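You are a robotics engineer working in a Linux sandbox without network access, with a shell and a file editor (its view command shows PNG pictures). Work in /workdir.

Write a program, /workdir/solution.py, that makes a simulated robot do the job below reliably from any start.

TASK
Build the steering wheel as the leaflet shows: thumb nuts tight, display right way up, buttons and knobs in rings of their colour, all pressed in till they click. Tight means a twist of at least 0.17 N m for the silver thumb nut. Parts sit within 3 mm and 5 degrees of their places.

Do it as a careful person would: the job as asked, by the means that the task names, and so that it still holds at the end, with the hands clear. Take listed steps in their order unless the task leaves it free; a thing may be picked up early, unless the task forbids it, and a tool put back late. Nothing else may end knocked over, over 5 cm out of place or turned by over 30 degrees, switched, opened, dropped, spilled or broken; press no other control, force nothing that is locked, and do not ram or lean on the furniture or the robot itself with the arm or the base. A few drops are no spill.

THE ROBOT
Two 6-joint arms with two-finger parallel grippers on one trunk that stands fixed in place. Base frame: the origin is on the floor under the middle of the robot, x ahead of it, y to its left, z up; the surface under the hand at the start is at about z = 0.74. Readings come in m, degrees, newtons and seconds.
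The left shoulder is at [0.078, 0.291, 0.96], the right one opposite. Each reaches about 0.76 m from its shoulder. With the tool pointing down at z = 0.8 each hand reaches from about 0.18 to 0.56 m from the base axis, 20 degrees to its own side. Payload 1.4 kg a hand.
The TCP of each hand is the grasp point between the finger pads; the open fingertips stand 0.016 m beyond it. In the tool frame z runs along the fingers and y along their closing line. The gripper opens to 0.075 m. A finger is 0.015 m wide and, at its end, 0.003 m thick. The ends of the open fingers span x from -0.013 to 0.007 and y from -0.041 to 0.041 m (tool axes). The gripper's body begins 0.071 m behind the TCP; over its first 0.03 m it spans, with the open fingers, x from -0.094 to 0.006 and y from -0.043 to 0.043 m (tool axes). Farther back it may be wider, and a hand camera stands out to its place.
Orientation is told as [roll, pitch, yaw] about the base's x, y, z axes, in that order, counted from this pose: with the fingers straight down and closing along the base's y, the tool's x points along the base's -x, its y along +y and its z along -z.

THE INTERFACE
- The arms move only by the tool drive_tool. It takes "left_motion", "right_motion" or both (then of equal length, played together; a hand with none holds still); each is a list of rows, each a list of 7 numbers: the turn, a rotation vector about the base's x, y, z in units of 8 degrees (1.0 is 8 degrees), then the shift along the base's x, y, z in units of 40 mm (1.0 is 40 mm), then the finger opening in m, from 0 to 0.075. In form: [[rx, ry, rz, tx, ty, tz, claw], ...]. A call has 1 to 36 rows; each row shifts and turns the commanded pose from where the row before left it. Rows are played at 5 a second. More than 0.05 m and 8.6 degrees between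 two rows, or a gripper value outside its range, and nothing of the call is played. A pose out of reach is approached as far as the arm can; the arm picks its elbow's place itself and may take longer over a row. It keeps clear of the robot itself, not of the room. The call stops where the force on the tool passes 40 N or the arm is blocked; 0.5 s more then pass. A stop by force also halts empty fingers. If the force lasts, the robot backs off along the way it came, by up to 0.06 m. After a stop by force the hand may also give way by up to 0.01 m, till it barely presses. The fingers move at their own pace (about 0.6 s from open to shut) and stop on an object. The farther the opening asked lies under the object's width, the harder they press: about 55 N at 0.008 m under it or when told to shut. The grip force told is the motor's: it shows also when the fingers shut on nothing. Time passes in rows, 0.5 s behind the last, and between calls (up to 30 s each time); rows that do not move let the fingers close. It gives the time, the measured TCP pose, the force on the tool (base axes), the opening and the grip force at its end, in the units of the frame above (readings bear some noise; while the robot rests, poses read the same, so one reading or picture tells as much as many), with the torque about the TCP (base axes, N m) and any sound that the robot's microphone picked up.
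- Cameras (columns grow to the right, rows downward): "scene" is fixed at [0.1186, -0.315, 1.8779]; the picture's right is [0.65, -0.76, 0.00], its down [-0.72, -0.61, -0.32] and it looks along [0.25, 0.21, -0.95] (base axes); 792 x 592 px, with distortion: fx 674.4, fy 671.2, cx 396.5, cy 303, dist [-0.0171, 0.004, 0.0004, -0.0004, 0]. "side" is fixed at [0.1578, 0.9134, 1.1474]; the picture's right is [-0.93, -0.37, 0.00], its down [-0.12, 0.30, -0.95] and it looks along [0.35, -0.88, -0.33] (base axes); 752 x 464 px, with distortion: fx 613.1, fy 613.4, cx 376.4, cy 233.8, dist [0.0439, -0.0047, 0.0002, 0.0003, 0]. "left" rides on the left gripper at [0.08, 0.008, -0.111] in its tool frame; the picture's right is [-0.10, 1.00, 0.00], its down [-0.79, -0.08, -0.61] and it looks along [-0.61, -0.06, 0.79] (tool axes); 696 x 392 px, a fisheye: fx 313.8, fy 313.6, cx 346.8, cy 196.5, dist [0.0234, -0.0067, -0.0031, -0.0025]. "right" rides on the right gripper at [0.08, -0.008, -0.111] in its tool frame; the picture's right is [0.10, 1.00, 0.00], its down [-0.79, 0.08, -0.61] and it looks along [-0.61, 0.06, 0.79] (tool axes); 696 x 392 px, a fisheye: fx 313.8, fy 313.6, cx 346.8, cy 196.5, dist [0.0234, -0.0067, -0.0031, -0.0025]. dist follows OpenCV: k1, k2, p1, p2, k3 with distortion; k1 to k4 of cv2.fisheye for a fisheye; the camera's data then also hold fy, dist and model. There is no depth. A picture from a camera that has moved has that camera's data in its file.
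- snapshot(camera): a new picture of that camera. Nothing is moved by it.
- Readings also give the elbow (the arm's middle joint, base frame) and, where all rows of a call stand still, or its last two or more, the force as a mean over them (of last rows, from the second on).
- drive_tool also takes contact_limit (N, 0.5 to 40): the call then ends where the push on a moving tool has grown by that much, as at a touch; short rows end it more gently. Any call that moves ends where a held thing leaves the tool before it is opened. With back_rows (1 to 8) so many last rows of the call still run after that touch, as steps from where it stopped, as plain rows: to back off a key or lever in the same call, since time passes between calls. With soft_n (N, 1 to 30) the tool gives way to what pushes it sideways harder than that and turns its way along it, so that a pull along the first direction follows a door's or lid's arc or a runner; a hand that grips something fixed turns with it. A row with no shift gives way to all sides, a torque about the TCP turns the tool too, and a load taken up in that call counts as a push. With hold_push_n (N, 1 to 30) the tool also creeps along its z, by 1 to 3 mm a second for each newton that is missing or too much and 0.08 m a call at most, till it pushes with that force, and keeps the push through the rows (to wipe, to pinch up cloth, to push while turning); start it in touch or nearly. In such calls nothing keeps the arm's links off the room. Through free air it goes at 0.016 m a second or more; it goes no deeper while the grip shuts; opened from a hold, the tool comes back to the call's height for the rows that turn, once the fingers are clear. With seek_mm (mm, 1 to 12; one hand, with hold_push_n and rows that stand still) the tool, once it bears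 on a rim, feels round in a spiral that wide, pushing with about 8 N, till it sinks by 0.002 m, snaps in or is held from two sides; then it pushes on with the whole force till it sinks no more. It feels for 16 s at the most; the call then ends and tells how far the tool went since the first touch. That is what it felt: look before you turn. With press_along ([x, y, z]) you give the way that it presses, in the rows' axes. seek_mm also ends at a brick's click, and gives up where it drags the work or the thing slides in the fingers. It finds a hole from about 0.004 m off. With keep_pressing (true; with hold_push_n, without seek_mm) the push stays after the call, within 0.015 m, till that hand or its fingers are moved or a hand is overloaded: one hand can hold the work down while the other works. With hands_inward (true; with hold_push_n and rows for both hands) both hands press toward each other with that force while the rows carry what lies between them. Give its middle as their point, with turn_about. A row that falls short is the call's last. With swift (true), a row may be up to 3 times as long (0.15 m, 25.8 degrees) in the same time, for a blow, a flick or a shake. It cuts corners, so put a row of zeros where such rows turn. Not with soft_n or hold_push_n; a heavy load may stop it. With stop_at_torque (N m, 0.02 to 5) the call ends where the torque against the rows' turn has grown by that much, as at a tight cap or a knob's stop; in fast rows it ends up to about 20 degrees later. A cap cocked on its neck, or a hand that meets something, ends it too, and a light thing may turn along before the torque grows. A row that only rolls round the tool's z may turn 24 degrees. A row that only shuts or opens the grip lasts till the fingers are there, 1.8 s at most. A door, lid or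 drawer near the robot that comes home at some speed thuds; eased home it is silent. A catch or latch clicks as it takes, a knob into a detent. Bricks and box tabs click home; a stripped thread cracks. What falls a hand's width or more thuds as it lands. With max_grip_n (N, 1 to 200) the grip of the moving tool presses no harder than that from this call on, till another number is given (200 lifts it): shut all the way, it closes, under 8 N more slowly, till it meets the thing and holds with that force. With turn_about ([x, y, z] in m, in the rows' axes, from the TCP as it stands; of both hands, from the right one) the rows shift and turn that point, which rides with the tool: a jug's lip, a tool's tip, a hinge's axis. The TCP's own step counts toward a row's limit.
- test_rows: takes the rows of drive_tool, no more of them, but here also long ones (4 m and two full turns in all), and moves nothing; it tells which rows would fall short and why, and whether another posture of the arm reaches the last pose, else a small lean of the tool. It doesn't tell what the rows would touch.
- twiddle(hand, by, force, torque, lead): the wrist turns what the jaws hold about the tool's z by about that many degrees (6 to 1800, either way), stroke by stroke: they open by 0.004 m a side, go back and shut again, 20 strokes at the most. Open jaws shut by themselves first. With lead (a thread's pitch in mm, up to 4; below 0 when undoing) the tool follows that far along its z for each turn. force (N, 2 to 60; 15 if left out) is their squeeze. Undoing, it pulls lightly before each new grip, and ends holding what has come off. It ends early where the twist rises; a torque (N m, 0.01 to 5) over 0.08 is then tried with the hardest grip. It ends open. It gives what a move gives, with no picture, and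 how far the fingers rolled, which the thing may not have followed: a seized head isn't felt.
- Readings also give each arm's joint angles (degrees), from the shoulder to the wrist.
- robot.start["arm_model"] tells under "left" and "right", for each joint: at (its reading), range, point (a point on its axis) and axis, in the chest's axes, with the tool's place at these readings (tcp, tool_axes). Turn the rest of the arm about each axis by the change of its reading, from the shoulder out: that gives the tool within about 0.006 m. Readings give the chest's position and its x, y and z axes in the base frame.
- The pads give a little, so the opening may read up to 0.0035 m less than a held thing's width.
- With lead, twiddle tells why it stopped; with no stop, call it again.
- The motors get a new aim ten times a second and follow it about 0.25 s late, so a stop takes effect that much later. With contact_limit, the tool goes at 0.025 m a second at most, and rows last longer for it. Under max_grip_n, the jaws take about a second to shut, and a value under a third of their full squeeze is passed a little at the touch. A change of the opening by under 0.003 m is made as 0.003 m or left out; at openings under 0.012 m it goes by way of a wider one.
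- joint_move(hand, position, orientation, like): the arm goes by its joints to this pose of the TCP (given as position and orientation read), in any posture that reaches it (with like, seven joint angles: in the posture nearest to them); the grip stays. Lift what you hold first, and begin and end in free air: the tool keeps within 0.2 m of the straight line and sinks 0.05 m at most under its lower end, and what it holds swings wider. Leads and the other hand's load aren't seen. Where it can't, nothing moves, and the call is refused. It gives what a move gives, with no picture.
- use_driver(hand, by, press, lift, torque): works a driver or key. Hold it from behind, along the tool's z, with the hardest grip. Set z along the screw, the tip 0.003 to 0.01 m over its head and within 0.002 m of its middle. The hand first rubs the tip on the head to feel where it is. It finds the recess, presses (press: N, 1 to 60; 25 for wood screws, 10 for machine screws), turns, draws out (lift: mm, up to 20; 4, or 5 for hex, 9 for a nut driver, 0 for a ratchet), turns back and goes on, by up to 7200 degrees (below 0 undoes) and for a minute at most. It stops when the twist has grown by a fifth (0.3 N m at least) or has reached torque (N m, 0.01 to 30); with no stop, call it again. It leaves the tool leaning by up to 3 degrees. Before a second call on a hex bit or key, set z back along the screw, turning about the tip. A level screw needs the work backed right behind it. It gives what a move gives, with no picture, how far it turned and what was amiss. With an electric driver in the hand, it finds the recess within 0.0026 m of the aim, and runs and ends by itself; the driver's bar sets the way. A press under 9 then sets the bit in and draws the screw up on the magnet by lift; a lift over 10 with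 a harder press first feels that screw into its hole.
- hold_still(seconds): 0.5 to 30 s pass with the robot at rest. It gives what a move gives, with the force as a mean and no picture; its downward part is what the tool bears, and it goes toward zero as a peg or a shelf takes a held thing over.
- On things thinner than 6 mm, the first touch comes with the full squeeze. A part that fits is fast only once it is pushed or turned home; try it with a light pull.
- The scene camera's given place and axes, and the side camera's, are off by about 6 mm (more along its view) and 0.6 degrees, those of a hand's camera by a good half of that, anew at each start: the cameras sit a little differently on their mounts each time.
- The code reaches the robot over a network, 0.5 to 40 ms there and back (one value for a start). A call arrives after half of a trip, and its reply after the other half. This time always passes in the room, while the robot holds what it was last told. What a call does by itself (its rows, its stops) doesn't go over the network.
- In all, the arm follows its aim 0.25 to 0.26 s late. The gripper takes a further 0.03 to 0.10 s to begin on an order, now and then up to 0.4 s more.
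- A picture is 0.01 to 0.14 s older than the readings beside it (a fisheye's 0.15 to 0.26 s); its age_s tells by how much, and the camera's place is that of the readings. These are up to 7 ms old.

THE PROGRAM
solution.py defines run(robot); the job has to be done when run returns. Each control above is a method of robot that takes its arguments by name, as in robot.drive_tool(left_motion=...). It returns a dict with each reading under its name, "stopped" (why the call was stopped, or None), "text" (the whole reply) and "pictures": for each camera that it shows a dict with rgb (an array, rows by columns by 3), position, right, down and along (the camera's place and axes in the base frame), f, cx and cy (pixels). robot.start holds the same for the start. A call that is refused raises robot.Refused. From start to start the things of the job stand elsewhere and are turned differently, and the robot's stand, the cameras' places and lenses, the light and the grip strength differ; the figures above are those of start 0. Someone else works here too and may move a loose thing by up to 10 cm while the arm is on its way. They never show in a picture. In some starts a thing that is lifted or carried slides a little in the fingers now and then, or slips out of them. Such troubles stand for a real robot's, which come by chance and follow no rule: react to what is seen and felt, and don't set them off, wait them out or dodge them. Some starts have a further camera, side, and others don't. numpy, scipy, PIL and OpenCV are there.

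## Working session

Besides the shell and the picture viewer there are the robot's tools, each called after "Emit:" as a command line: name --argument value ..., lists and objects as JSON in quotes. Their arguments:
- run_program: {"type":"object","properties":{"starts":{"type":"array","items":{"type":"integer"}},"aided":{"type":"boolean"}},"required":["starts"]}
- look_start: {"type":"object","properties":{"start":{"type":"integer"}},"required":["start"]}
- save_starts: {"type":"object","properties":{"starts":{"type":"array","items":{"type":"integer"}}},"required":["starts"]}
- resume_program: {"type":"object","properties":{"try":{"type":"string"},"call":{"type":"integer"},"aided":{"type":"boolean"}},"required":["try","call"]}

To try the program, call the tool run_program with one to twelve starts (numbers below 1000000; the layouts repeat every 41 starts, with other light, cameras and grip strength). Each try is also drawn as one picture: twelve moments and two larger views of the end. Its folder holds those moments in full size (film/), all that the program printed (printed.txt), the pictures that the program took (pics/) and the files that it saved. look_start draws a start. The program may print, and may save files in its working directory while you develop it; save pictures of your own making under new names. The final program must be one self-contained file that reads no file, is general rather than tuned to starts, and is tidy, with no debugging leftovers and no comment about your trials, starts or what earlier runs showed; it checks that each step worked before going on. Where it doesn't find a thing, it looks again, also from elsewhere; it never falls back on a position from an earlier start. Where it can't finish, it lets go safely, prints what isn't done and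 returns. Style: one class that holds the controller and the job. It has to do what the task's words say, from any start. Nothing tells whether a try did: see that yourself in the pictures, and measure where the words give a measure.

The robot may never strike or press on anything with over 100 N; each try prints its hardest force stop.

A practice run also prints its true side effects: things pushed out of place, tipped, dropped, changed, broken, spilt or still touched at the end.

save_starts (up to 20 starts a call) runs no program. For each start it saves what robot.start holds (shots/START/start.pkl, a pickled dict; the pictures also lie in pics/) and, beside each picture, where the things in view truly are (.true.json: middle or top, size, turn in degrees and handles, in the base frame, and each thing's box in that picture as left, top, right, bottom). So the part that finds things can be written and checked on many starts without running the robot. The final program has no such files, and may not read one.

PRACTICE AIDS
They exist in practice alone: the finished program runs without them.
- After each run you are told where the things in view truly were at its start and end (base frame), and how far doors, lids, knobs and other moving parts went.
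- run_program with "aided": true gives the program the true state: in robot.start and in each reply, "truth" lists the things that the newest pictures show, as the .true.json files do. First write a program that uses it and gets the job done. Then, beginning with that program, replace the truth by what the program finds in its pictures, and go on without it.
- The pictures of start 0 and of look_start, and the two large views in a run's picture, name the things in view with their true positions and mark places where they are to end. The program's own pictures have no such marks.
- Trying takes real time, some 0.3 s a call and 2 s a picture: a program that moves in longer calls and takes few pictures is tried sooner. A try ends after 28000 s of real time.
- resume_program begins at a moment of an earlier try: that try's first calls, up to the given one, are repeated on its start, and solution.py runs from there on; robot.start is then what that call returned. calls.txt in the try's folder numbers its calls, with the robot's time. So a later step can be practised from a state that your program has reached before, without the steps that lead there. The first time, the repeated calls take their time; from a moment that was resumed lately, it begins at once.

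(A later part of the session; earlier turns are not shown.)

View /workdir/v/a.png

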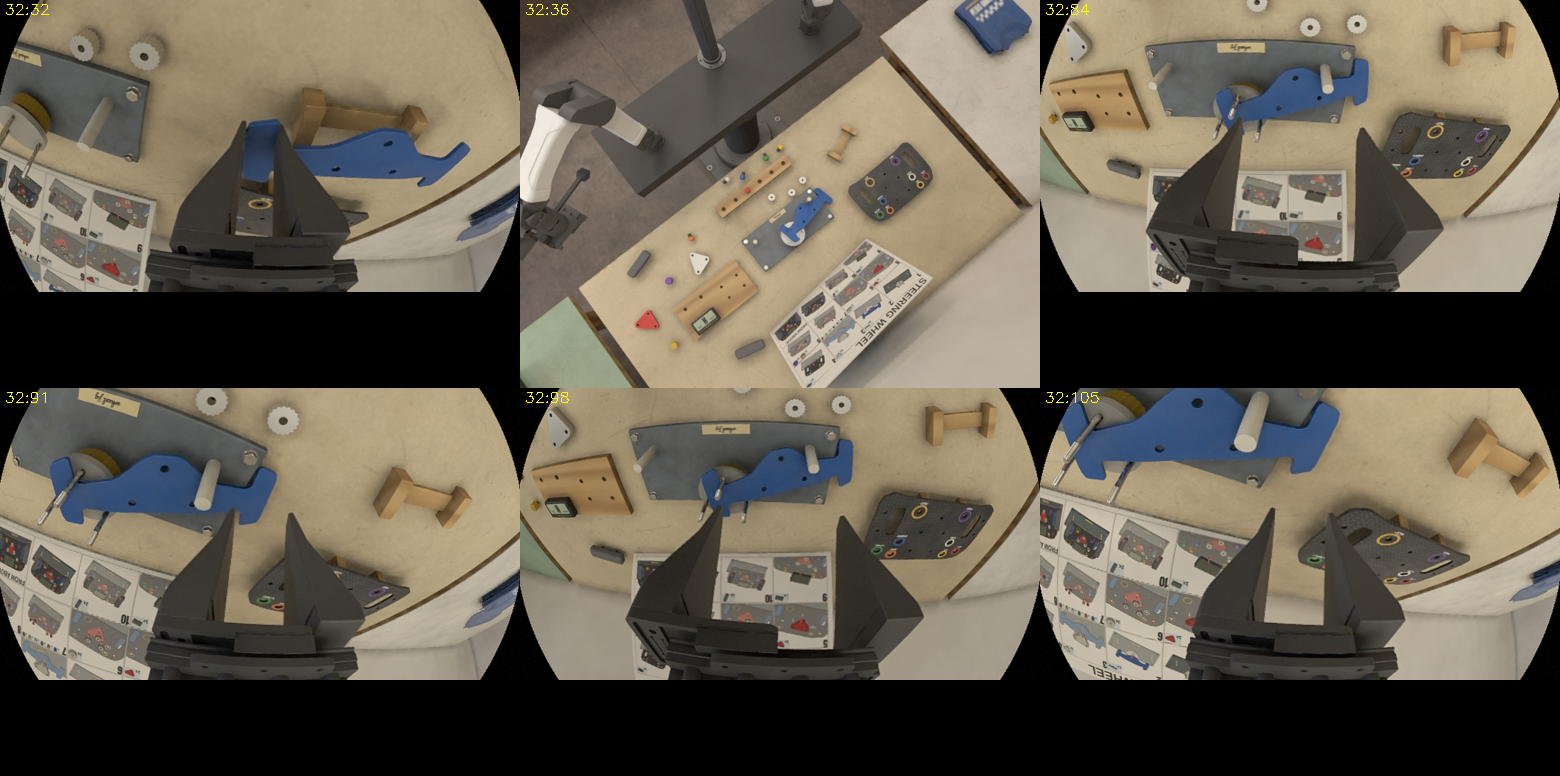

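```bash
cd /workdir; dev/K 032 34 545 620 170 | grep -v "fingers ok\|rack ok\|tray ok"; echo ...; grep -n "====" runs/032_start34/log.txt | sed -n 12,40p | cut -d: -f2 | tr '\n' ' '; dev/K 032 34 800 896 170 | grep -v "fingers ok\|rack ok\|tray ok" | tail -50
```

```text
[546] see r white button ok 1.01  | true [331 -397 749] y-50 t90 bel-true [2. -0.5 -0.] y128 t90
[548] see r white button ok 1.01  | true [331 -397 749] y-50 t90 bel-true [2. -0.4 -0.] y132 t90
[553] see r white button ok 0.99  | true [331 -397 777] y-51 t90 bel-true [2.9 -1.3 2.4] y-126 t91
[553] plan_load -> sqTrue w16.7 seat
[554] d r n22 [546 -79 862 -4 36 -28] e40 F [1. 1.1 0.5] w0.0 g42 row 15: the held thing left the tool 
[554] TROUBLE in drive the white button slipped out of the fingers
[554] recover 
[555] ==== blue button t1281
[555] plan -> left cost 1.66 tool [241 10 757 -58 -8 0] rel pitch 98 w18.0 relay
[558] spot l blue button 0.84 p0.88 e0.92 r0 [243 7 749 111 90] | true [240 7 749] y-119 t90 bel-true [2.3 0.3 -0.] y111 t90
[560] see l blue button ok 0.90  | true [240 7 749] y-119 t90 bel-true [2.5 0.3 -0.] y-159 t89
[560] see l red button ok 1.01  | true [213 -47 749] y-177 t73 bel-true [2.5 0.7 -0.2] y0 t73
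[560] see l green button ok 0.92  | true [235 57 749] y141 t90 bel-true [2.7 1. -0.1] y108 t93
[560] plan -> left cost 1.79 tool [241 10 757 -56 -9 0] rel pitch 98 w18.0 relay
[563] see l blue button ok 0.96  | true [240 7 749] y-119 t90 bel-true [2.4 0.3 -0.] y-164 t89
[565] see l blue button ok 0.94  | true [240 7 749] y-119 t90 bel-true [2.4 0.3 0.] y-165 t89
[570] see l blue button ok 0.96  | true [239 7 777] y31 t90 bel-true [2.9 1.9 1.3] y133 t89
[570] plan_load -> sqTrue w16.9 place [364 180 749 60 90] tool [366 183 758 -120 -8 0]
[570] lay_down 
[572] see l blue button ok 0.96  | true [362 176 782] y48 t92 bel-true [1.5 3.2 -1.4] y-139 t91
[574] d l n8 [365 183 761 -120 -8 0] e120 P3 F [-0.7 0.1 1.] w16.9 g56 
[575] d l n6 [366 184 756 -120 -8 0] e120 P3 F [-0.5 -0.3 2.5] w16.9 g56 
[576] d l n6 [366 184 757 -120 -9 1] e120 P3 F [-0.8 -0.4 4.4] w16.9 g56 
[576] release 
[578] ==== blue button t1331
[578] plan -> left cost 0.41 tool [372 193 756 60 -32 0] rel pitch 58 w18.0 seat
[580] see l rack NO -0.00/-0.00  
[580] spot l blue button 0.70 p0.89 e0.58 r0 [368 179 749 46 90] | true [369 178 749] y-30 t90 bel-true [-0.7 1.7 0.] y46 t90
[582] see l blue button ok 0.60/0.61  | true [369 178 749] y-30 t90 bel-true [2.2 1.9 -0.] y-40 t90
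[582] see l yellow button ok 0.80/0.82  | true [361 116 749] y-55 t90 bel-true [3.4 0.7 -0.4] y152 t88
[582] plan -> left cost 0.40 tool [381 191 756 49 -32 0] rel pitch 58 w18.0 seat
[585] see l blue button ok 0.66/0.70  | true [369 178 749] y-30 t90 bel-true [2. 1.8 -0.1] y-25 t88
[587] see l blue button ok 0.86  | true [369 178 749] y-30 t90 bel-true [1.9 1.8 -0.1] y-29 t89
[592] see l blue button ok 0.92  | true [369 177 778] y-31 t90 bel-true [1.5 0.5 1.5] y9 t89
[592] plan_load -> sqTrue w16.7 seat
[594] see l blue button ok 0.67/0.66  | true [518 -59 878] y-130 t2 bel-true [4.3 1.2 1.8] y15 t3
[594] look_at_work -> (([-5.3, -0.9, 75.1]), 'tilt 2.8')
[596] see l blue button ok 0.69/0.73  | true [523 -57 849] y-130 t0 bel-true [1.1 -1.1 0.5] y15 t0
[596] look_at_work -> (([0.1, 0.8, 46.2]), 'tilt 0.4')
[598] see l blue button ok 0.72/0.72  | true [522 -59 826] y-130 t0 bel-true [2.6 1. -0.5] y15 t0
[598] look_at_work -> (([-0.4, -1.4, 23.5]), 'tilt 0.3')
[600] d l n9 [516 -60 819 16 59 1] e65 P3 F [0. 0.4 1.3] w16.7 g56 
[601] d l n6 [516 -60 819 16 59 1] e65 P3 F [-1.4 1.1 3.6] w16.7 g56 
[602] see l blue button ok WIDE 0.24/0.48  | true [523 -58 804] y-129 t1 bel-true [3.5 2.2 10.9] y15 t6
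[602] see l wheel plate NO 0.38/0.39  | true [498 4 800] y-90 t0 bel-true [2.5 1.1 0.2] y-90 t0
[602] look_at_work -> (([0.9, 1. , 12.2]), 'tilt 5.8')
[602] height_over_seat -> 6.4
[603] d l n2 [517 -55 815 18 64 -4] e74 {'hold_push_n': 8, 'seek_mm': 5} F [-0.9 -0.5 8.4] w16.7 g56 {'went since the first tou': [-0.0017, 0.0009, -0.0011]}
[604] see l blue button ok 0.88  | true [523 -58 803] y-128 t6 bel-true [4.8 5.1 -2.5] y17 t7
[604] see l wheel plate NO 0.00  | true [498 4 800] y-90 t0 bel-true [2.5 1.1 0.2] y-90 t0
[604] look_at_work -> (([2.3, 3.9, -2.1]), 'tilt 7.0')
[604] height_over_seat -> -2.1
[604] press 
[609] d l n3 [516 -56 814 18 66 -2] e74 F [-5. -1.8 9.7] w16.7 g56 row 3: the force on the tool passed its limit at 43 N (the readings are from after the stop) 
[611] d l n6 [516 -55 819 17 63 -4] e74 P2 F [-1.7 -2.7 8.7] w16.6 g56 
[611] release 
[614] seen_at_seat -> (([-0. , 0.3, 1.4, -0.3, -0. , -0.1]), '| true [523 -58 804] y163 t0 bel-true [2.6 1.2 -1.4] y-90 t0')
[614] press_home 
...
[555] ==== blue button  t1281 [578] ==== blue button  t1331 [629] ==== yellow button  t1435 [653] ==== yellow button  t1484 [686] ==== orange button  t1541 [708] ==== orange button  t1586 [741] ==== red button  t1644 [776] ==== green button  t1709 [799] ==== green button  t1762 [831] ==== white button  t1814 [881] ==== white button  t1916 [895] ==== purple knob  t1945 [936] ==== gold knob  t2016 [989] ==== display  t2112 [1003] ==== display  t2138 [1060] ==== left grip  t2229 [1084] ==== left grip  t2280 [1106] ==== left grip  t2316 [1128] ==== left grip  t2351 [1209] ==== right grip  t2508 [801] spot r green button 0.80 p0.80 e0.99 r0 [377 -373 749 -118 90] | true [377 -371 749] y150 t90 bel-true [-0.1 -2.6 -0.] y-118 t90
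[803] see r green button ok 0.99  | true [377 -371 749] y150 t90 bel-true [1.7 -2.4 -0.1] y54 t91
[803] plan -> right cost 0.39 tool [372 -386 756 -119 -33 0] rel pitch 58 w18.0 seat
[806] see r green button ok 1.00  | true [377 -371 749] y150 t90 bel-true [1.7 -1.9 -0.1] y63 t91
[808] see r green button ok 0.98  | true [377 -371 749] y150 t90 bel-true [1.6 -1.8 -0.1] y11 t91
[813] see r green button ok 0.94  | true [378 -371 780] y150 t90 bel-true [2. -0.1 1.4] y69 t91
[813] plan_load -> sqTrue w16.9 seat
[815] see r green button ok 0.87  | true [541 -95 879] y-107 t2 bel-true [2.6 0.7 0.7] y30 t2
[815] look_at_work -> (([-9.1, -1.8, 76.4]), 'tilt 2.5')
[817] see r green button ok 0.87  | true [548 -93 855] y-107 t1 bel-true [1.3 0.2 -1.2] y30 t1
[817] look_at_work -> (([-1.3, -0. , 52.4]), 'tilt 0.7')
[819] see r green button ok 0.88  | true [547 -95 826] y-107 t1 bel-true [2.3 0.8 -1.] y30 t0
[819] look_at_work -> (([-2.3, -1.3, 22.6]), 'tilt 0.2')
[821] d r n9 [544 -97 816 29 58 0] e112 P3 F [-1.7 -1. 3.2] w16.9 g56 
[822] d r n6 [544 -97 818 29 58 0] e112 P3 F [-3.5 -1.7 3.1] w16.9 g56 
[823] see r green button ok 0.76/0.82  | true [549 -94 804] y-107 t2 bel-true [1.6 0.5 -1.] y30 t1
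[823] see r wheel plate NO 0.38/0.40  | true [498 4 800] y-90 t0 bel-true [2.4 1.2 0.1] y-90 t0
[823] look_at_work -> (([-1. , -0.8, 0.5]), 'tilt 0.6')
[823] height_over_seat -> 0.6
[823] press 
[826] d r n3 [541 -98 810 29 58 0] e113 F [-6.9 -3.1 21.3] w16.9 g56 HEARD snap 
[828] d r n6 [544 -98 815 29 58 0] e112 P2 F [2.7 1.5 2.5] w16.9 g56 
[828] release 
[831] seen_at_seat -> (([0.2, -0.4, -0.5, -0.5, -0.9, 0.]), '| true [549 -94 803] y-107 t0 bel-true [2.5 1.3 -0.5] y-90 t0')
[831] ==== white button t1814
[831] search ['white button']
[833] spot s white button 0.53 p0.58 e0.85 r0 [517 66 811 -15 90] | true [591 -100 752] y95 t180 bel-true [-74.1 165.7 59.2] y-15 t90
[858] spot s white button 0.53 p0.58 e0.85 r0 [518 66 811 -17 90] | true [591 -100 752] y95 t180 bel-true [-74. 166. 59.2] y-17 t90
[864] search -> ['missing']
[864] plan -> left cost 1.48 tool [510 67 821 -8 20 0] rel pitch 70 w18.0 relay
[867] spot l white button 0.52 p0.71 e0.45 r0 [430 66 811 55 90] | true [591 -100 752] y95 t180 bel-true [-161.3 165.5 59.2] y55 t90
[869] spot l white button 0.41 p0.55 e0.50 r1 [517 71 811 166 73] | true [591 -100 752] y95 t180 bel-true [-74.5 171.3 58.9] y166 t73
[869] plan -> left cost 1.48 tool [511 73 822 -14 15 0] rel pitch 58 w18.0 relay
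[873] see l white button ok WIDE 0.50/0.62  | true [591 -100 752] y95 t180 bel-true [-74.6 171.4 58.9] y167 t72
[876] see l white button ok 0.51/0.53  | true [591 -100 752] y95 t180 bel-true [-74.5 171.4 58.9] y170 t72
[880] TROUBLE in pick the fingers did not shut on the white button
[880] recover 
[881] ==== white button t1916
[881] plan -> left cost 2.29 tool [510 73 822 -11 18 0] rel pitch 54 w18.0 relay
[883] spot l white button 0.51 p0.68 e0.50 r0 [430 51 811 -56 90] | true [591 -100 752] y95 t180 bel-true [-160.8 151.8 59.2] y-56 t90
[885] spot l white button 0.48 p0.61 e0.58 r1 [518 69 811 78 73] | true [591 -100 752] y95 t180 bel-true [-72.8 169.5 58.9] y78 t73
[887] see l white button ok 0.57/0.57  | true [591 -100 752] y95 t180 bel-true [-73.2 169.5 58.8] y85 t67
[887] plan -> left cost 0.69 tool [520 81 823 80 -13 0] rel pitch 54 w18.0 seat
[891] see l white button NO 0.20/0.38  | true [591 -100 752] y95 t180 bel-true [-73.2 169.5 58.8] y85 t67
[894] see l white button NO 0.19/0.39  | true [591 -100 752] y95 t180 bel-true [-73.2 169.5 58.8] y85 t67
[894] TROUBLE in approach the white button does not show under the fingers
[894] recover 
[895] GIVE UP white button
[895] ==== purple knob t1945
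[895] plan -> right cost 0.16 tool [280 -401 767 66 20 0] rel pitch 20 w22.0 seat
```

```bash
cd /workdir; dev/M 032 34 833 858 867 885 raw=1 cols=2 w=780
```

```text
(no output)
```

View /workdir/v/a.png

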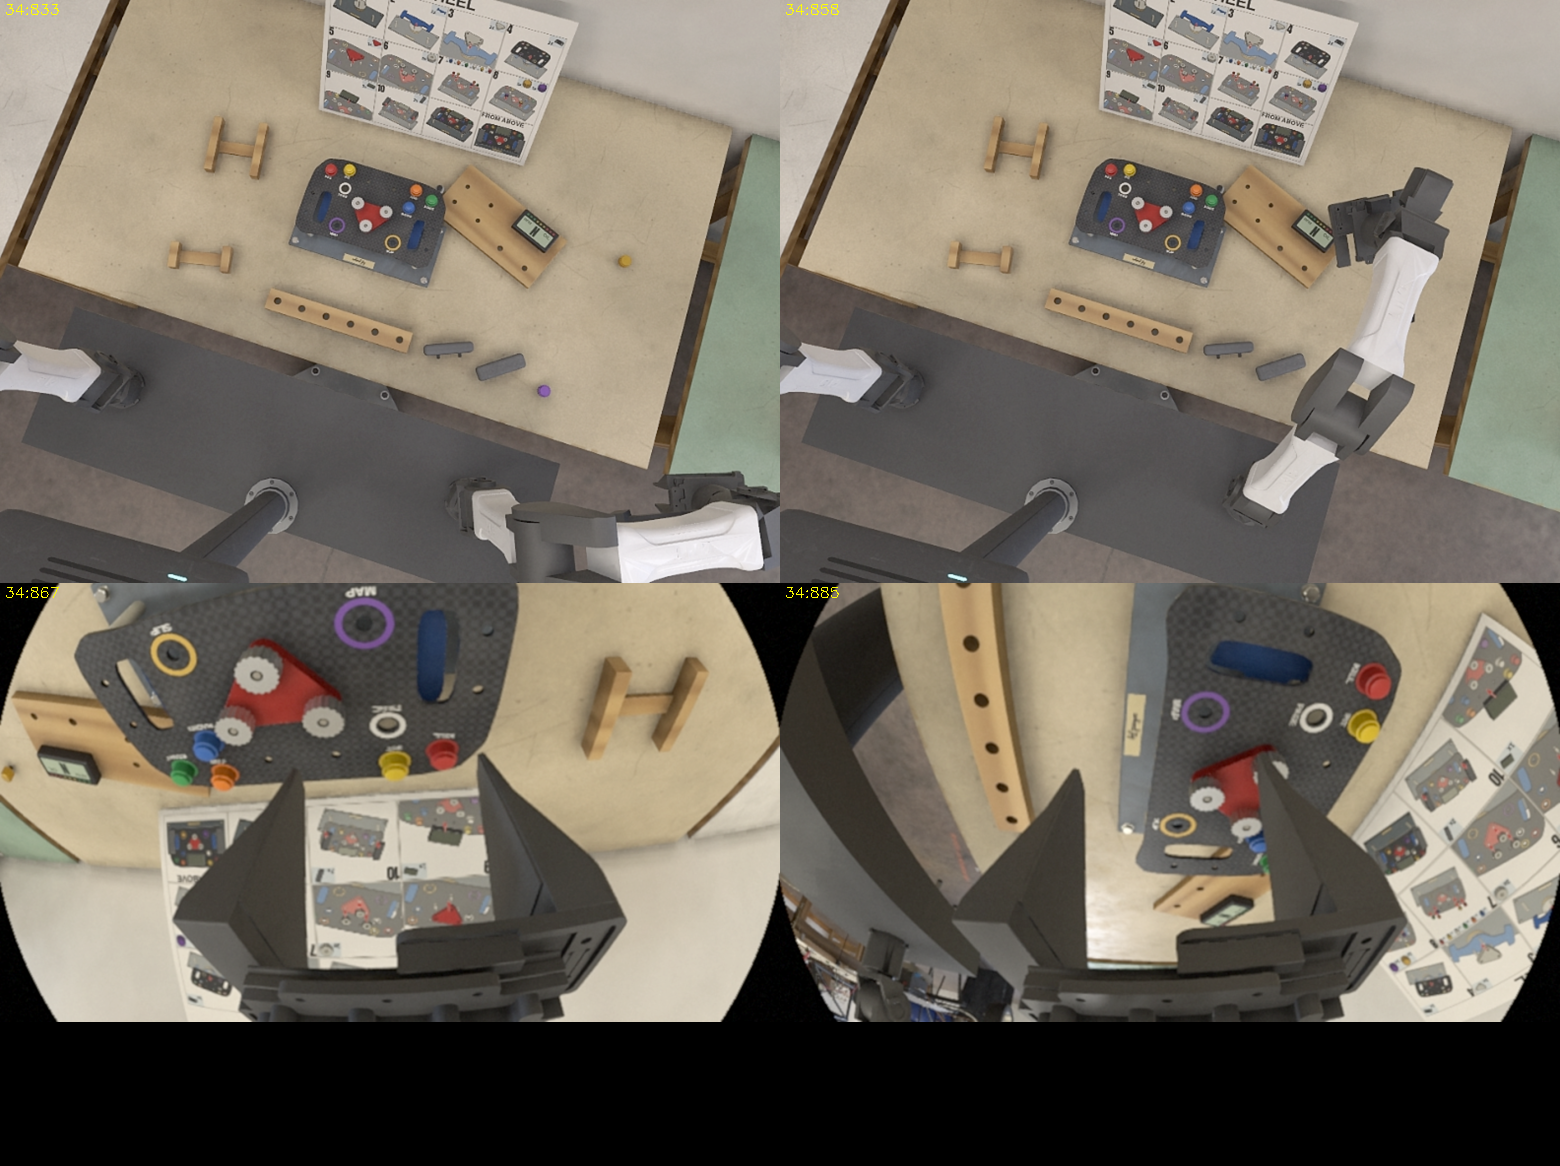

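```bash
cd /workdir; dev/K 032 23 878 1021 170 | grep -v "fingers ok\|rack ok\|tray ok" | cut -c1-150
```

```text
[878] see r purple knob ok 1.00  | true [435 -297 755] y-91 t0 bel-true [1.6 -2.4 -0.1] y-81 t0
[883] see r purple knob ok 0.92  | true [435 -298 786] y-92 t0 bel-true [2.2 -1.8 -0.2] y9 t0
[883] plan_load -> sqTrue w21.4 seat
[884] d r n18 [514 -67 900 32 25 1] e69 F [-2.7 -0.6 -0.7] w0.0 g42 HEARD thud row 10: the held thing left the tool 
[884] TROUBLE in drive the purple knob slipped out of the fingers
[884] recover 
[885] ==== gold knob t1779
[885] plan -> right cost 0.01 tool [434 -359 771 -15 8 0] rel pitch 8 w22.0 seat
[887] spot r gold knob 0.91 p0.95 e0.93 r-1 [436 -360 752 -91 0] | true [434 -357 755] y-91 t0 bel-true [1.6 -2.6 -0.1] y-91 t0
[889] see r gold knob ok 0.91  | true [434 -357 755] y-91 t0 bel-true [1.5 -2.7 -0.1] y-92 t0
[889] plan -> right cost 0.01 tool [434 -360 771 -2 8 0] rel pitch 8 w22.0 seat
[892] see r gold knob ok 0.89  | true [434 -357 755] y-91 t0 bel-true [1.4 -2.7 -0.1] y-92 t0
[894] see r gold knob ok 0.87  | true [434 -357 755] y-91 t0 bel-true [1.4 -2.7 -0.1] y-92 t0
[899] see r gold knob ok 0.96  | true [434 -356 783] y-90 t1 bel-true [1.6 -3.2 0.9] y-2 t1
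[899] plan_load -> sqTrue w21.8 seat
[902] see r gold knob ok 0.94  | true [450 1 853] y-58 t1 bel-true [2.5 -0.5 0.7] y31 t2
[902] look_at_work -> (([-0.7, 0.9, 48.]), 'tilt 1.4')
[905] see r gold knob ok 0.65/0.70  | true [450 0 835] y-58 t1 bel-true [2.8 -1.6 -0.2] y31 t1
[905] look_at_work -> (([-0.9, 0. , 29.5]), 'tilt 0.9')
[908] see r gold knob ok 0.60/0.65  | true [453 1 822] y-58 t1 bel-true [2.7 -1.2 0.4] y30 t1
[908] look_at_work -> (([1.6, 1. , 17.5]), 'tilt 1.0')
[910] d r n7 [452 -3 828 31 5 0] e42 P3 F [-0.9 -0.6 2.9] w21.8 g55 
[911] d r n6 [452 -2 828 31 5 -1] e42 P3 F [-0.9 -0.8 3.5] w21.8 g55 
[913] see r gold knob ok 0.87  | true [451 0 811] y-58 t2 bel-true [2.3 -1.2 0.7] y30 t1
[913] look_at_work -> (([-0. , -0.2, 6.5]), 'tilt 0.5')
[913] height_over_seat -> 7.1
[914] d r n2 [455 -2 821 31 3 0] e33 {'hold_push_n': 8, 'seek_mm': 5} F [-0.8 -0.3 8.2] w21.8 g55 {'went since the first tou': [0.0009, 0.0003, 0.0002
[916] see r gold knob ok 0.85  | true [452 0 806] y-58 t4 bel-true [3.8 -1.8 -0.5] y30 t2
[916] look_at_work -> (([0.5, 0. , 1.6]), 'tilt 2.0')
[916] height_over_seat -> 1.4
[916] press 
[919] d r n3 [453 -3 815 31 3 0] e34 F [-0.5 1.3 25.9] w21.8 g55 HEARD snap 
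[921] d r n6 [455 -1 820 31 3 0] e30 P2 F [-4. -2. 5.6] w21.8 g54 
[921] release 
[925] seen_at_seat -> (([-0.1, 0. , 0.2, 0. , 0.5, -0.1]), '| true [451 0 805] y-58 t0 bel-true [2.8 -1.1 -0.] y-90 t0')
[925] ==== purple knob t1855
[925] search ['purple knob']
[927] spot s purple knob 0.71 p0.72 e0.97 r0 [645 -90 748 -26 0] | true [644 -87 751] y89 t180 bel-true [1.1 -3. -0.] y-26 t0
[927] search -> ['missing']
[927] plan -> right cost 0.20 tool [640 -92 767 19 36 0] rel pitch 36 w22.0 seat
[929] spot r purple knob 0.81 p0.87 e0.86 r0 [641 -96 748 19 0] | true [644 -87 751] y89 t180 bel-true [-3. -9.3 0.] y19 t0
[931] see r purple knob ok 0.88  | true [644 -87 751] y89 t180 bel-true [-3.1 -5.4 -0.] y17 t0
[931] plan -> right cost 0.21 tool [636 -95 767 32 36 0] rel pitch 36 w22.0 seat
[935] see r purple knob ok 0.86  | true [644 -87 751] y89 t180 bel-true [-1.5 -5.8 -0.] y18 t0
[938] see r purple knob ok 0.81/0.82  | true [644 -87 751] y89 t180 bel-true [-0.7 -5.4 -0.] y17 t0
[944] see r purple knob ok 0.53/0.29  | true [647 -87 779] y102 t177 bel-true [-2.4 -4.8 1.4] y32 t4
[944] plan_load -> sqTrue w20.2 seat
[946] see r purple knob ok 0.70/0.74  | true [451 111 847] y116 t171 bel-true [-0.4 -5.2 0.6] y46 t2
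[946] look_at_work -> (([-4.2, -2.6, 37.7]), 'tilt 3.1')
[948] see r purple knob ok 0.61/0.40  | true [454 110 834] y115 t173 bel-true [-1.5 -5.4 -4.2] y46 t0
[948] look_at_work -> (([-1.5, -2.6, 24.2]), 'tilt 0.4')
[950] see r purple knob ok 0.59/0.49  | true [455 112 832] y115 t174 bel-true [-2. -5.1 -6.3] y46 t0
[950] look_at_work -> (([1.5, 0.6, 23.1]), 'tilt 0.7')
[955] d r n7 [447 101 828 45 32 0] e71 P3 F [-1.7 -1.7 4.7] w20.2 g55 
[956] d r n6 [447 101 828 45 32 0] e71 P3 F [-3.4 -3.5 3.8] w20.2 g55 
[957] see r purple knob NO 0.44/0.64  | true [453 110 814] y114 t173 bel-true [-1.5 -5.1 -4.7] y45 t1
[957] look_at_work -> (([-1.4, -2.4, 4.6]), 'tilt 0.6')
[957] height_over_seat -> 4.8
[958] d r n2 [450 100 827 45 32 1] e71 {'hold_push_n': 8, 'seek_mm': 5} F [-2.7 -3.1 8.7] w20.2 g54 {'went since the first tou': [0.0015, 0.0008, -0.0
[959] see r purple knob ok WIDE 0.39/0.63  | true [454 111 814] y114 t173 bel-true [-5.5 -12. -7.8] y46 t16
[959] look_at_work -> (([-6.6, -6.9, 1.3]), 'tilt 15.9')
[959] height_over_seat -> inf
[960] d r n6 [452 99 829 45 32 1] e71 P2 F [-1.8 -0.6 2.4] w20.2 g55 
[962] see r purple knob ok 0.63/0.62  | true [456 108 837] y114 t173 bel-true [0.8 -5.3 -2.5] y45 t1
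[962] look_at_work -> (([2.6, -3.9, 26.8]), 'tilt 1.4')
[964] see r purple knob ok 0.53/0.54  | true [453 105 836] y114 t173 bel-true [-1.7 -2.4 -4.9] y45 t2
[964] look_at_work -> (([-0.7, -6.3, 26.5]), 'tilt 1.8')
[966] see r purple knob NO 0.36/0.44  | true [452 109 826] y114 t174 bel-true [-0.3 -4.3 -4.3] y45 t1
[966] look_at_work -> (([-1.3, -3. , 16.]), 'tilt 0.6')
[970] d r n7 [447 101 825 45 33 0] e73 P3 F [-1.4 -1.7 5.6] w20.2 g55 
[971] d r n6 [447 101 825 45 33 0] e73 P3 F [-1.8 -1.8 2.9] w20.2 g55 
[972] see r purple knob ok WIDE 0.36/0.58  | true [453 111 814] y114 t175 bel-true [-2.4 -7.1 -12.8] y44 t10
[972] look_at_work -> (([-2.7, -2.2, -1.9]), 'tilt 10.1')
[972] height_over_seat -> 0.4
[972] press 
[979] d r n6 [447 99 822 45 32 0] e73 P2 F [-0.4 -0.1 4.4] w20.2 g55 
[979] release 
[982] seen_at_seat -> (([-0.2, 0.2, 3.3, -1.1, 0.4, -0.1]), '| true [451 110 813] y114 t180 bel-true [2.2 -3.1 -7.9] y-90 t0')
[982] press_home 
[990] d l n7 [455 106 840 -30 6 0] e72 P3 F [-0.1 0. 3.7] w0.0 g38 
[991] d l n6 [455 106 840 -30 6 0] e72 P3 F [-0.7 0.5 3.8] w0.0 g38 
[991] press 
[998] d l n3 [454 107 838 -30 6 0] e73 F [0.7 0.1 14.2] w0.3 g1 row 2: the force on the tool passed its limit at 45 N (the readings are from after the
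[1001] seen_at_seat -> (([0.9, 1.2, 2.2, 0.3, -0.4, 0.2]), '| true [451 109 813] y114 t180 bel-true [2.1 -2.1 -7.9] y-90 t0')
[1001] TROUBLE in advance the purple knob did not click
[1001] recover 
[1002] ==== purple knob t1992
[1002] press_home 
[1009] d l n7 [457 106 841 -30 6 0] e72 P3 F [-0. -0.2 4.2] w0.0 g0 
[1010] d l n6 [456 106 841 -30 6 0] e72 P3 F [-1. 0.1 3.7] w0.0 g0 
[1010] press 
[1017] d l n3 [455 106 839 -30 6 0] e72 F [0.1 -0.5 14.8] w0.0 g0 row 3: the force on the tool passed its limit at 43 N (the readings are from after t
[1020] seen_at_seat -> (([0.9, 1.2, 2. , -0. , -0.3, 0.2]), '| true [451 109 813] y114 t180 bel-true [2.1 -2.1 -7.9] y-90 t0')
[1020] TROUBLE in advance the purple knob did not click
[1020] recover 
[1021] GIVE UP purple knob
[1021] ==== display t2014
[1021] plan -> right cost 2.67 tool [649 -299 763 60 44 -4] rel pitch 44 w52.7 ROUGH 18 -4
```

```bash
cd /workdir; dev/M 032 23 929 931 935 938 944 982 887 892 raw=1 cols=4 w=400 crop=200,40,500,280
```

```text
(no output)
```

View /workdir/v/a.png

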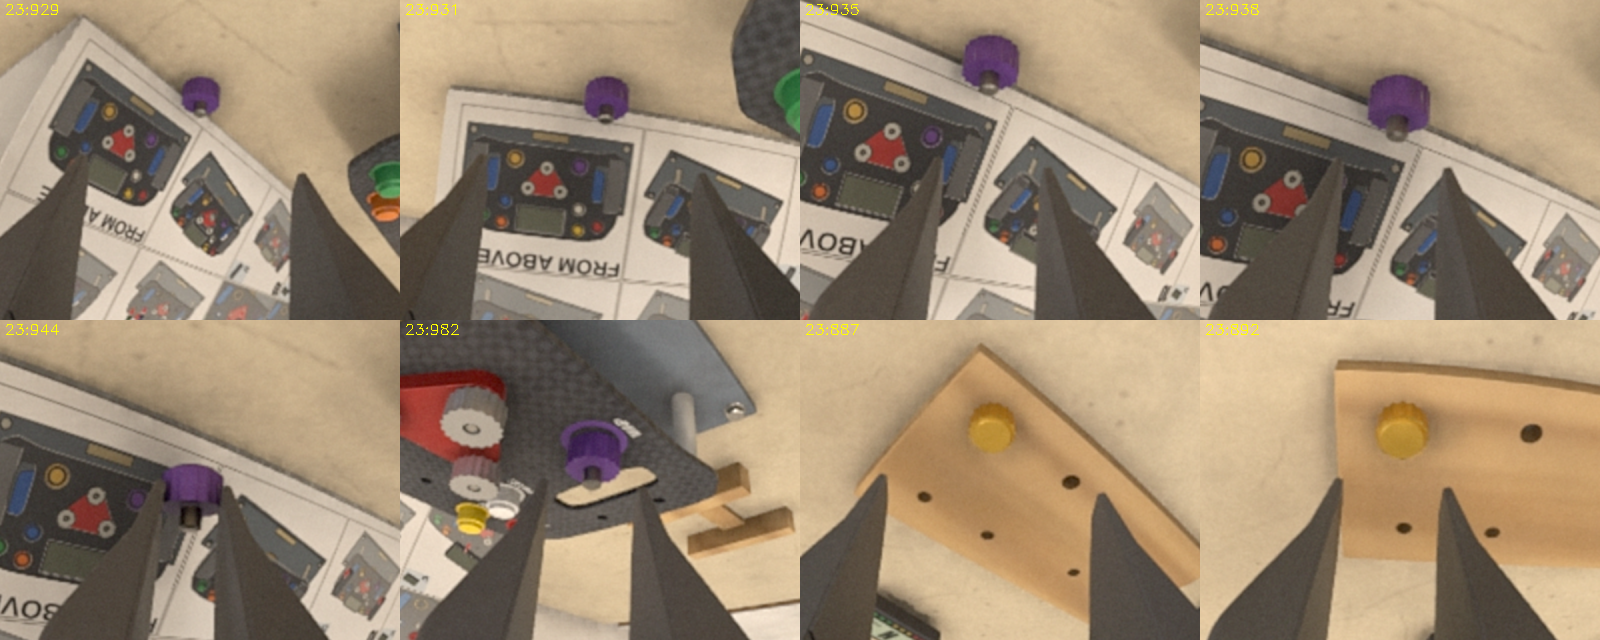

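```bash
cd /workdir; cat src/p6_find.py
```

```text
# ---------------------------------------------------------------- finding things by their colours
# A tint is the logarithm of brightness, of red over green and of green over blue, less those of the bench.

TINT_AXES = np.array([[1 / 3, 1, 0], [1 / 3, -1, 1], [1 / 3, 0, -1]], np.float32)
TINTS = {"bench": ((-0.1, 0, 0), (0.35, 0.04, 0.06)), "wood": ((-0.2, 0.17, 0.22), (0.3, 0.07, 0.1)),
         "white": ((0.12, -0.075, -0.17), (0.3, 0.05, 0.07)), "grey": ((-0.6, -0.14, -0.28), (0.3, 0.08, 0.12)),
         "black": ((-1.1, -0.07, -0.19), (0.3, 0.08, 0.12)), "screen": ((0, -0.2, -0.06), (0.35, 0.06, 0.09)),
         "red": ((-0.75, 0.95, -0.08), (0.35, 0.25, 0.15)), "yellow": ((-0.5, 0.14, 0.88), (0.35, 0.1, 0.25)),
         "green": ((-0.68, -0.69, 0.33), (0.35, 0.25, 0.2)),
         "orange": ((-0.53, 0.51, 0.44), (0.35, 0.14, 0.18)), "blue": ((-0.57, -0.45, -0.73), (0.35, 0.16, 0.2)),
         "purple": ((-0.59, 0.38, -0.95), (0.35, 0.18, 0.28))}
IN_SOCKET, SOCKET_ODDS = -1, 1.25
GRID_STEP = 3 * MM
GRID = np.stack(np.meshgrid(np.arange(-0.05, 0.95, GRID_STEP), np.arange(-0.9, 0.7, GRID_STEP), [TABLE]), -1)[:, :, 0]


def seen_at(view, image, points):
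    """What an image of the view holds at these points of the room."""
    return sample(image, to_pixels(view["picture"], carry(inverse(view["camera"]), points)))


def tints_of(view):
    tints = np.log(view["image"] + 0.03) @ TINT_AXES
    points = GRID[40:-60:4, 70:-60:4]
    samples = seen_at(view, tints, points).reshape(-1, 3)
    areas = seen_at(view, view["open"], points).ravel() / np.linalg.norm(points.reshape(-1, 3) - view["camera"][:3, 3], axis=1) ** 3
    bench = np.array([-0.55, 0.13, 0.3])
    for width in (2.0, 1.5, 1.0, 0.7, 0.5, 0.5):
        weights = areas * np.exp(-0.5 * (((samples - bench) / (width * np.array([0.3, 0.04, 0.06]))) ** 2).sum(1)) + 1e-30
        bench = weights @ samples / weights.sum()
    return tints - bench.astype(np.float32)


def colours_of(view):
    """For each colour, an image of how surely each pixel shows it."""
    if "colours" not in view:
        tints = tints_of(view)
        likeness = {name: np.exp(-0.5 * (((tints - mean) / width) ** 2).sum(2)) for name, (mean, width) in TINTS.items()}
        total = sum(likeness.values()) + 0.01
        maps = {name: (view["open"] * image / total).astype(np.float32) for name, image in likeness.items()}
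        maps["dark"] = np.clip(-2.5 * tints[..., 0] - 0.6, 0, 1) * (maps["grey"] + maps["black"] + maps["bench"] + maps["white"])
        maps["paper"] = maps["white"] + maps["grey"] / 2
        maps["rubber"] = maps["grey"] + maps["black"]
        golden = np.clip((cv2.GaussianBlur(tints[..., 1], (0, 0), 1.0) - 0.09) / 0.06, 0, 1) / 2
        maps["gold"], maps["yellow"] = maps["yellow"] * (0.5 + golden), maps["yellow"] * (1 - golden)
        view["colours"] = maps
    return view["colours"]


def paint_score(view, item, poses, floors, grounds):
    """How well a view shows a thing's colours at these poses, on floors of these heights and colours."""
    def project(points, frames=poses):
        points = carry(frames, points)
        return to_pixels(view["picture"], carry(inverse(view["camera"]), points)), points[..., 2] > floors[:, None]

    colours, matching, seen, whole = colours_of(view), 0.0, 1e-6, 1e-6
    for points, colour, weight in item["paint"]:
        pixels, showing = project(points)
        weights = showing * weight / len(points)
        matching += (sample(colours[colour], pixels) * weights).sum(1)
        seen, whole = seen + (sample(view["open"], pixels) * weights).sum(1), whole + weights.sum(1)
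    pixels, _ = project(item["halo"], facing(item, poses, view["camera"][:3, 3]))
    around, ground = sample(view["open"], pixels).sum(1) + 1e-6, sample(colours["bench"], pixels).sum(1)
    for colour in set(grounds) - {"bench"}:
        ground += sample(colours[colour], pixels).sum(1) * (grounds == colour)
    spill = sample(colours[item["paint"][0][1]], pixels).sum(1) / around
    in_sight = np.minimum(np.minimum(seen / whole, around / pixels.shape[1]) / 0.55, 1.0)
    return (matching / seen - spill) * np.minimum(0.5 + ground / around, 1.0) * in_sight ** 0.7


def pins_shown(view, item, T):
    """How plainly a long part's dark pins show where they would at this pose, from 0 to 1."""
    points = np.array([(side * item["pins"], 0, z) for side in (1, -1) for z in (-1.5, -3.5, -5.5, -7.5)]) * MM
    pin, *beside = np.log(seen_at(view, view["image"], carry(T @ shift(np.array([0, -8, 8]) * MM), points)).mean(-1) + 0.03)
    shows = ~hidden(carry(inverse(T), view["camera"][:3, 3]), points, item["shape"][0]["planes"], 0.0)
    return np.clip(((np.minimum(*beside) - pin) * shows).reshape(2, -1).max(1).min() / 0.25, 0, 1)


def bench_top(view):
    """The cells of the grid that lie well within the bench's outline in a view of all of it."""
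    bench = cv2.morphologyEx((seen_at(view, colours_of(view)["bench"], GRID) > 0.5).astype(np.uint8), cv2.MORPH_OPEN, np.ones((5, 5)))
    top = cv2.fillConvexPoly(np.zeros_like(bench), cv2.convexHull(np.argwhere(bench)[:, ::-1].astype(np.int32)), 1) if bench.any() else bench
    return cv2.erode(top, np.ones((9, 9)))


def blobs(view, item, size, near, screens):
    """The places a little over the bench behind which a patch of the thing's colour and size shows."""
    points, cells = GRID + 0.012 * UP, size / GRID_STEP
    flat = seen_at(view, colours_of(view)[item["paint"][0][1]], points)
    flat = cv2.morphologyEx(flat, cv2.MORPH_TOPHAT, np.ones((int(1.8 * cells) | 1,) * 2))
    strength = cv2.GaussianBlur(flat, (0, 0), 0.35 * cells) - cv2.GaussianBlur(flat, (0, 0), 0.9 * cells)
    peaks = (strength >= cv2.dilate(strength, np.ones((int(cells) | 1,) * 2))) & (strength > 0.04)
    if near is not None:
        peaks &= np.linalg.norm(points[..., :2] - near[0][:2], axis=2) < near[1] + size
    if view["name"] == "scene":
        strength *= np.maximum(bench_top(view), 0.0 if "seat" in item else 0.4)
    places = points[peaks & (strength > 0)][np.argsort(-strength[peaks & (strength > 0)])]
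    for planes in screens:
        places = places[~hidden(view["camera"][:3, 3], places, planes, 0.0)]
    return places[:12]


def top_under(point, tops):
    """The height and the colour of what lies under a point."""
    found = [(T[2, 3] + height * MM, colour) for T, (outline, height, colour) in tops
             if cv2.pointPolygonTest(outline.astype(np.float32), tuple(carry(inverse(T), point)[:2] / MM), False) >= 0]
    return max(found, default=(TABLE, "bench"))


def centre_of(sighting):
    return carry(sighting["pose"], middle_of(sighting["item"]))


def is_hidden(sighting, screens):
    """Whether what was sighted would be behind one of these solids, or stand in one."""
    eye, centre = sighting["view"]["camera"][:3, 3], centre_of(sighting)
    points = np.array([np.r_[centre, 1], np.r_[centre[:2], sighting["floor"] + 4 * MM, 1]])
    return any(hidden(eye, centre[None], planes, 0.0)[0] or (planes @ points.T).max(0).min() < 1.5 * MM for planes in screens)


def first_guesses(view, item, places, tops):
    """A thing in all its rests and turns on the lines of sight to these places: pose, floor, its colour, and rest."""
    eye, guesses = view["camera"][:3, 3], []
    for place, (rest, resting) in itertools.product(places, enumerate(item["rests"])):
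        centre = carry(resting, middle_of(item))
        yaws = (0,) if is_round(item) and abs(resting[2, 2]) > 0.99 else ANY_TURN
        for floor in {TABLE, *(T[2, 3] + top[1] * MM for T, top in tops)}:
            point = eye + (place - eye) * (floor + centre[2] - eye[2]) / (place[2] - eye[2])
            height, ground = top_under(point, tops)
            if height == floor and ground not in item.get("unseen_on", ()):
                guesses += [(shift(*point[:2], floor) @ spin("z", yaw) @ shift(*-centre[:2]) @ resting,
                             floor, item.get("ground", ground), rest) for yaw in yaws]
    return guesses


def sightings(view, item, tops=(), sockets=(), near=None, screens=()):
    """The likeliest poses of a thing in a view, best first: it rests on the bench or on a top, or stands in a socket."""
    middle, size = middle_of(item), np.linalg.norm(item["halo"] - item["halo"].mean(0), axis=1).mean()
    guesses = first_guesses(view, item, blobs(view, item, size, near, screens), tops)
    guesses += [(T, T[2, 3], top_under(T[:3, 3], tops)[1], IN_SOCKET) for T in sockets]
    if not guesses:
        return []
    poses, floors, grounds, rests = (np.array(column) for column in zip(*guesses))
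    axes = np.concatenate([np.zeros((1, 3)), np.eye(3), -np.eye(3)])
    rounds = [(np.array(list(itertools.product(np.linspace(-0.7, 0.7, 5 if size > 0.06 else 0), np.linspace(-0.7, 0.7, 5), [0]))
                        + [(0, 0, 0)]), 0.1)]
    rounds += [(axes * stride, min(0.04 / stride, 0.7)) for stride in np.geomspace(0.25, 0.02, 16)]
    for (moves, alike), keep in zip(rounds, np.geomspace(240, 30, len(rounds)).astype(int)):
        tried = np.repeat(poses[:, None], len(moves), axis=1)
        pivots, free = poses[:, :3, :3] @ middle, (rests != IN_SOCKET) | (moves.max() < 0.06)
        across = unit((poses[:, :3, 1] - poses[:, :3, 2] / 100) * (1, 1, 0))
        for index, (x, y, yaw) in enumerate(moves):
            twist = turn(UP * yaw)
            tried[free, index, :3, :3] = twist @ poses[free, :3, :3]
            tried[free, index, :3, 3] += (pivots - pivots @ twist.T + size * (x * np.cross(across, UP) + y * across))[free]
        scores = paint_score(view, item, tried.reshape(-1, 4, 4), floors.repeat(len(moves)), grounds.repeat(len(moves)))
        scores = scores.reshape(len(poses), -1) * np.array(item["odds"] + [SOCKET_ODDS])[rests, None]
        order = np.argsort(-scores.max(1))[:2 * keep]
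        poses, scores = tried[order, scores.argmax(1)[order]], scores.max(1)[order]
        floors, grounds, rests = floors[order], grounds[order], rests[order]
        centres = poses[:, :3, :3] @ middle + poses[:, :3, 3]
        same = (np.linalg.norm(centres[:, None] - centres, axis=2) < size / 3) & (rests[:, None] == rests)
        same &= np.einsum("aij,bij->ab", poses[:, :3, :3], poses[:, :3, :3]) > 1 + 2 * math.cos(alike)
        order = np.flatnonzero(~np.tril(same, -1).any(1))[:keep]
        poses, scores, floors, grounds, rests = poses[order], scores[order], floors[order], grounds[order], rests[order]
    return [{"item": item, "view": view, "pose": T, "paint": score, "rest": rest, "floor": floor}
            for T, score, rest, floor in zip(poses, scores, rests, floors) if score > 0.25]
```

```bash
cd /workdir; dev/K 032 18 0 126 170 | grep -v "fingers ok\|rack ok\|tray ok\|spot s [^r]" | cut -c1-160 | tail -62
```

```text
[0] search ['jig', 'rack', 'tray', 'leaflet']
[3] spot s rack 0.80 p0.88 e0.81 r0 [342 -135 740 -90 0] 
[3] spot s red button 1.04 p1.04 e1.02 r-1 [342 -159 758 -84 0] | true [338 -169 758] y-90 t0 bel-true [4.2 10. 0.5] y-84 t0
[3] spot s right grip 0.89 p0.89 e1.00 r0 [652 -141 748 -92 0] 
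[59] search -> ['missing']
[59] ==== right grip aside t122
[59] plan -> right cost 2.71 tool [647 -156 764 66 44 -8] rel pitch 45 w38.1 ROUGH -22 -8
[62] spot r right grip 0.85 p0.90 e0.94 r0 [649 -150 748 88 0] 
[64] see r right grip ok 0.92  
[64] plan -> right cost 2.71 tool [647 -155 764 66 44 -8] rel pitch 45 w37.9 ROUGH 21 -8
[68] see r right grip NO 0.06/0.13  
[71] see r right grip NO -0.05/0.09  
[71] TROUBLE in approach the right grip does not show under the fingers
[71] recover 
[72] ==== right grip aside t150
[72] plan -> right cost 2.88 tool [646 -180 764 72 38 -12] rel pitch 40 w34.4 ROUGH 15 -12
[75] spot r right grip 0.92 p0.74 e0.92 r3 [606 -175 758 80 180] 
[77] see r right grip ok 0.89  
[77] see r right grip ok 0.90  
[77] plan -> right cost 1.95 tool [600 -211 757 72 44 4] rel pitch 136 w30.6 ROUGH 8 -4
[81] see r right grip ok 0.96  
[84] see r right grip ok 0.96  
[90] see r right grip ok 0.93  
[90] TROUBLE in plan_load the right grip is held askew
[90] recover 
[91] TROUBLE in plan_load the right grip is held askew
[91] lay_down 
[94] see r right grip ok 0.79/0.78  
[96] d r n8 [600 -211 755 81 44 0] e38 P3 F [-0.9 -0.4 1.4] w27.1 g52 
[97] d r n6 [600 -212 755 81 44 0] e38 P3 F [-2.8 -1. 4.3] w27.1 g52 
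[97] release 
[99] ==== right grip aside t191
[99] plan -> right cost 1.85 tool [600 -211 757 72 44 4] rel pitch 136 w30.7 ROUGH 8 -4
[102] spot r right grip 0.79 p0.62 e0.95 r3 [606 -176 758 -100 180] 
[104] see r right grip ok 0.96  
[104] see r right grip ok 0.97  
[104] plan -> right cost 2.04 tool [599 -215 757 78 44 -4] rel pitch 136 w28.9 ROUGH -2 4
[107] see r right grip ok 0.96  
[110] see r right grip ok 0.92  
[116] see r right grip ok 0.92  
[116] TROUBLE in plan_load the right grip is held askew
[116] recover 
[117] TROUBLE in plan_load the right grip is held askew
[117] lay_down 
[120] see r right grip ok 0.93  
[122] d r n8 [599 -214 756 80 44 0] e42 P3 F [-1.2 0.1 1.] w27.1 g52 
[123] d r n6 [599 -214 756 80 44 0] e42 P3 F [-1. -0.7 4.] w27.1 g52 
[123] release 
[125] GIVE UP right grip
[125] ==== paddle bar t230
[125] plan -> right cost 0.28 tool [360 78 773 2 8 0] rel pitch 8 w20.0 seat
```

```bash
cd /workdir; dev/M 032 18 3 64 68 75 84 90 raw=1 cols=3 w=520; cat dev/bel.py; dev/L 032 18 64 70 200
```

```text
from core import *
import os,functools
PARTS=make_parts(); FIX=make_fixtures()
@functools.lru_cache(None)
def picmap(d):
    a=sorted(int(os.path.basename(f)[1:5]) for f in glob.glob(d+'/s[0-9]*.pkl'))
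    b=sorted((int(os.path.basename(f).split('_')[0]),f) for f in glob.glob(d+'/pics/*.png') if not os.path.basename(f).startswith('000_'))
    return dict(zip(a,[f for _,f in b[len(b)-len(a):]]))
def rundir(run,s): return glob.glob(f'/workdir/runs/*{run}_start{s}')[0]
def raw(run,s,n): return cv2.imread(picmap(rundir(run,s))[n])[:,:,::-1].copy()
def load(run,s,n):
    d=pickle.load(open(f'{rundir(run,s)}/s{n:04d}.pkl','rb')); b=WheelBuilder.__new__(WheelBuilder); b.__dict__.update(d['belief']); b.reading=d['reading']
    b.parts,b.fixtures=PARTS,FIX; b.things={p['name']:p for p in FIX+PARTS}; b.spread=d['spread'].astype(float); b.random=np.random.default_rng(0); b.held=None; b.brought=set(); b.false_places=[]
    for h in HANDS:
        if h+' stand' not in b.value: b.slot=dict(b.slot); b.believe(h+' stand',np.zeros(6),STAND); b.value[h+' stand']=np.r_[-b.stand(h),0,0,0]
    d['picture']['rgb']=raw(run,s,n)
    v={**make_view(d['picture'],b.where(d['name']+' camera'),b.own_solids(d['name'])),'name':d['name']}
    return b,v,d
def rect(v,T,x0,x1,y0,y1,k=3):
    X,Y=np.meshgrid(np.arange(x0,x1,1/k),np.arange(y1,y0,-1/k))
    P=carry(T,np.stack([X,Y,0*X],-1)*MM); px=to_pixels(v['picture'],carry(inverse(v['camera']),P))
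    return cv2.remap(v['picture']['rgb'],px[...,0].astype(np.float32),px[...,1].astype(np.float32),cv2.INTER_CUBIC)
def grid(im,x0,x1,y0,y1,k=3,step=20):
    im=im.copy()
    for x in range(int(np.ceil(x0/step))*step,x1,step): cv2.line(im,(int((x-x0)*k),0),(int((x-x0)*k),8),(255,255,0)); cv2.putText(im,str(x),(int((x-x0)*k)-10,20),0,.35,(255,255,0))
    for y in range(int(np.ceil(y0/step))*step,y1,step): cv2.line(im,(0,int((y1-y)*k)),(8,int((y1-y)*k)),(255,255,0)); cv2.putText(im,str(y),(10,int((y1-y)*k)+4),0,.35,(255,255,0))
    return im
def save(ims,cols=3):
    h=max(i.shape[0] for i in ims); w=max(i.shape[1] for i in ims); ims=[np.pad(i,((0,h-i.shape[0]),(0,w-i.shape[1]),(0,0))) for i in ims]; cols=min(cols,len(ims))
    ims+=[0*ims[0]]*(-len(ims)%cols); cv2.imwrite('/workdir/v/a.png',np.vstack([np.hstack(ims[i:i+cols]) for i in range(0,len(ims),cols)])[:,:,::-1])
def crop(im,x0,y0,x1,y1,z,g=.6): return cv2.resize((255*(im[y0:y1,x0:x1]/255.)**g).astype(np.uint8),None,fx=z,fy=z,interpolation=cv2.INTER_CUBIC)
[64] see r jig ok 0.90 n212 [2. -0.3 -0.8 -0.1 -0.3 -0.2] sd [3. 2.8 2.9 0.3 0.5 0.4] 
[64] see r right grip ok 0.92 n141 [1.2 0.1 -0.9 -0.2 0.1 -0.3] sd [0.8 1. 0.8 0.3 0.3 0.4] 
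[64] plan -> right cost 2.71 tool [647 -155 764 66 44 -8] rel pitch 45 w37.9 ROUGH 21 -8
[65] d r n1 t141 [589 -183 843 30 30 1] e63 F [-2.4 -0.7 0.2] tz 0.03 w48.8 g0 
[66] d r n11 t144 [640 -154 809 65 43 -8] e52 F [1.1 0.1 1.2] tz 0.0 w48.8 g0 
[68] see r right grip NO 0.06/0.13 n162 [-7.3 -8.4 -13.3 -0.4 2. -1.5] sd [3.1 3.8 4.4 0.4 0.7 0.5] 
```

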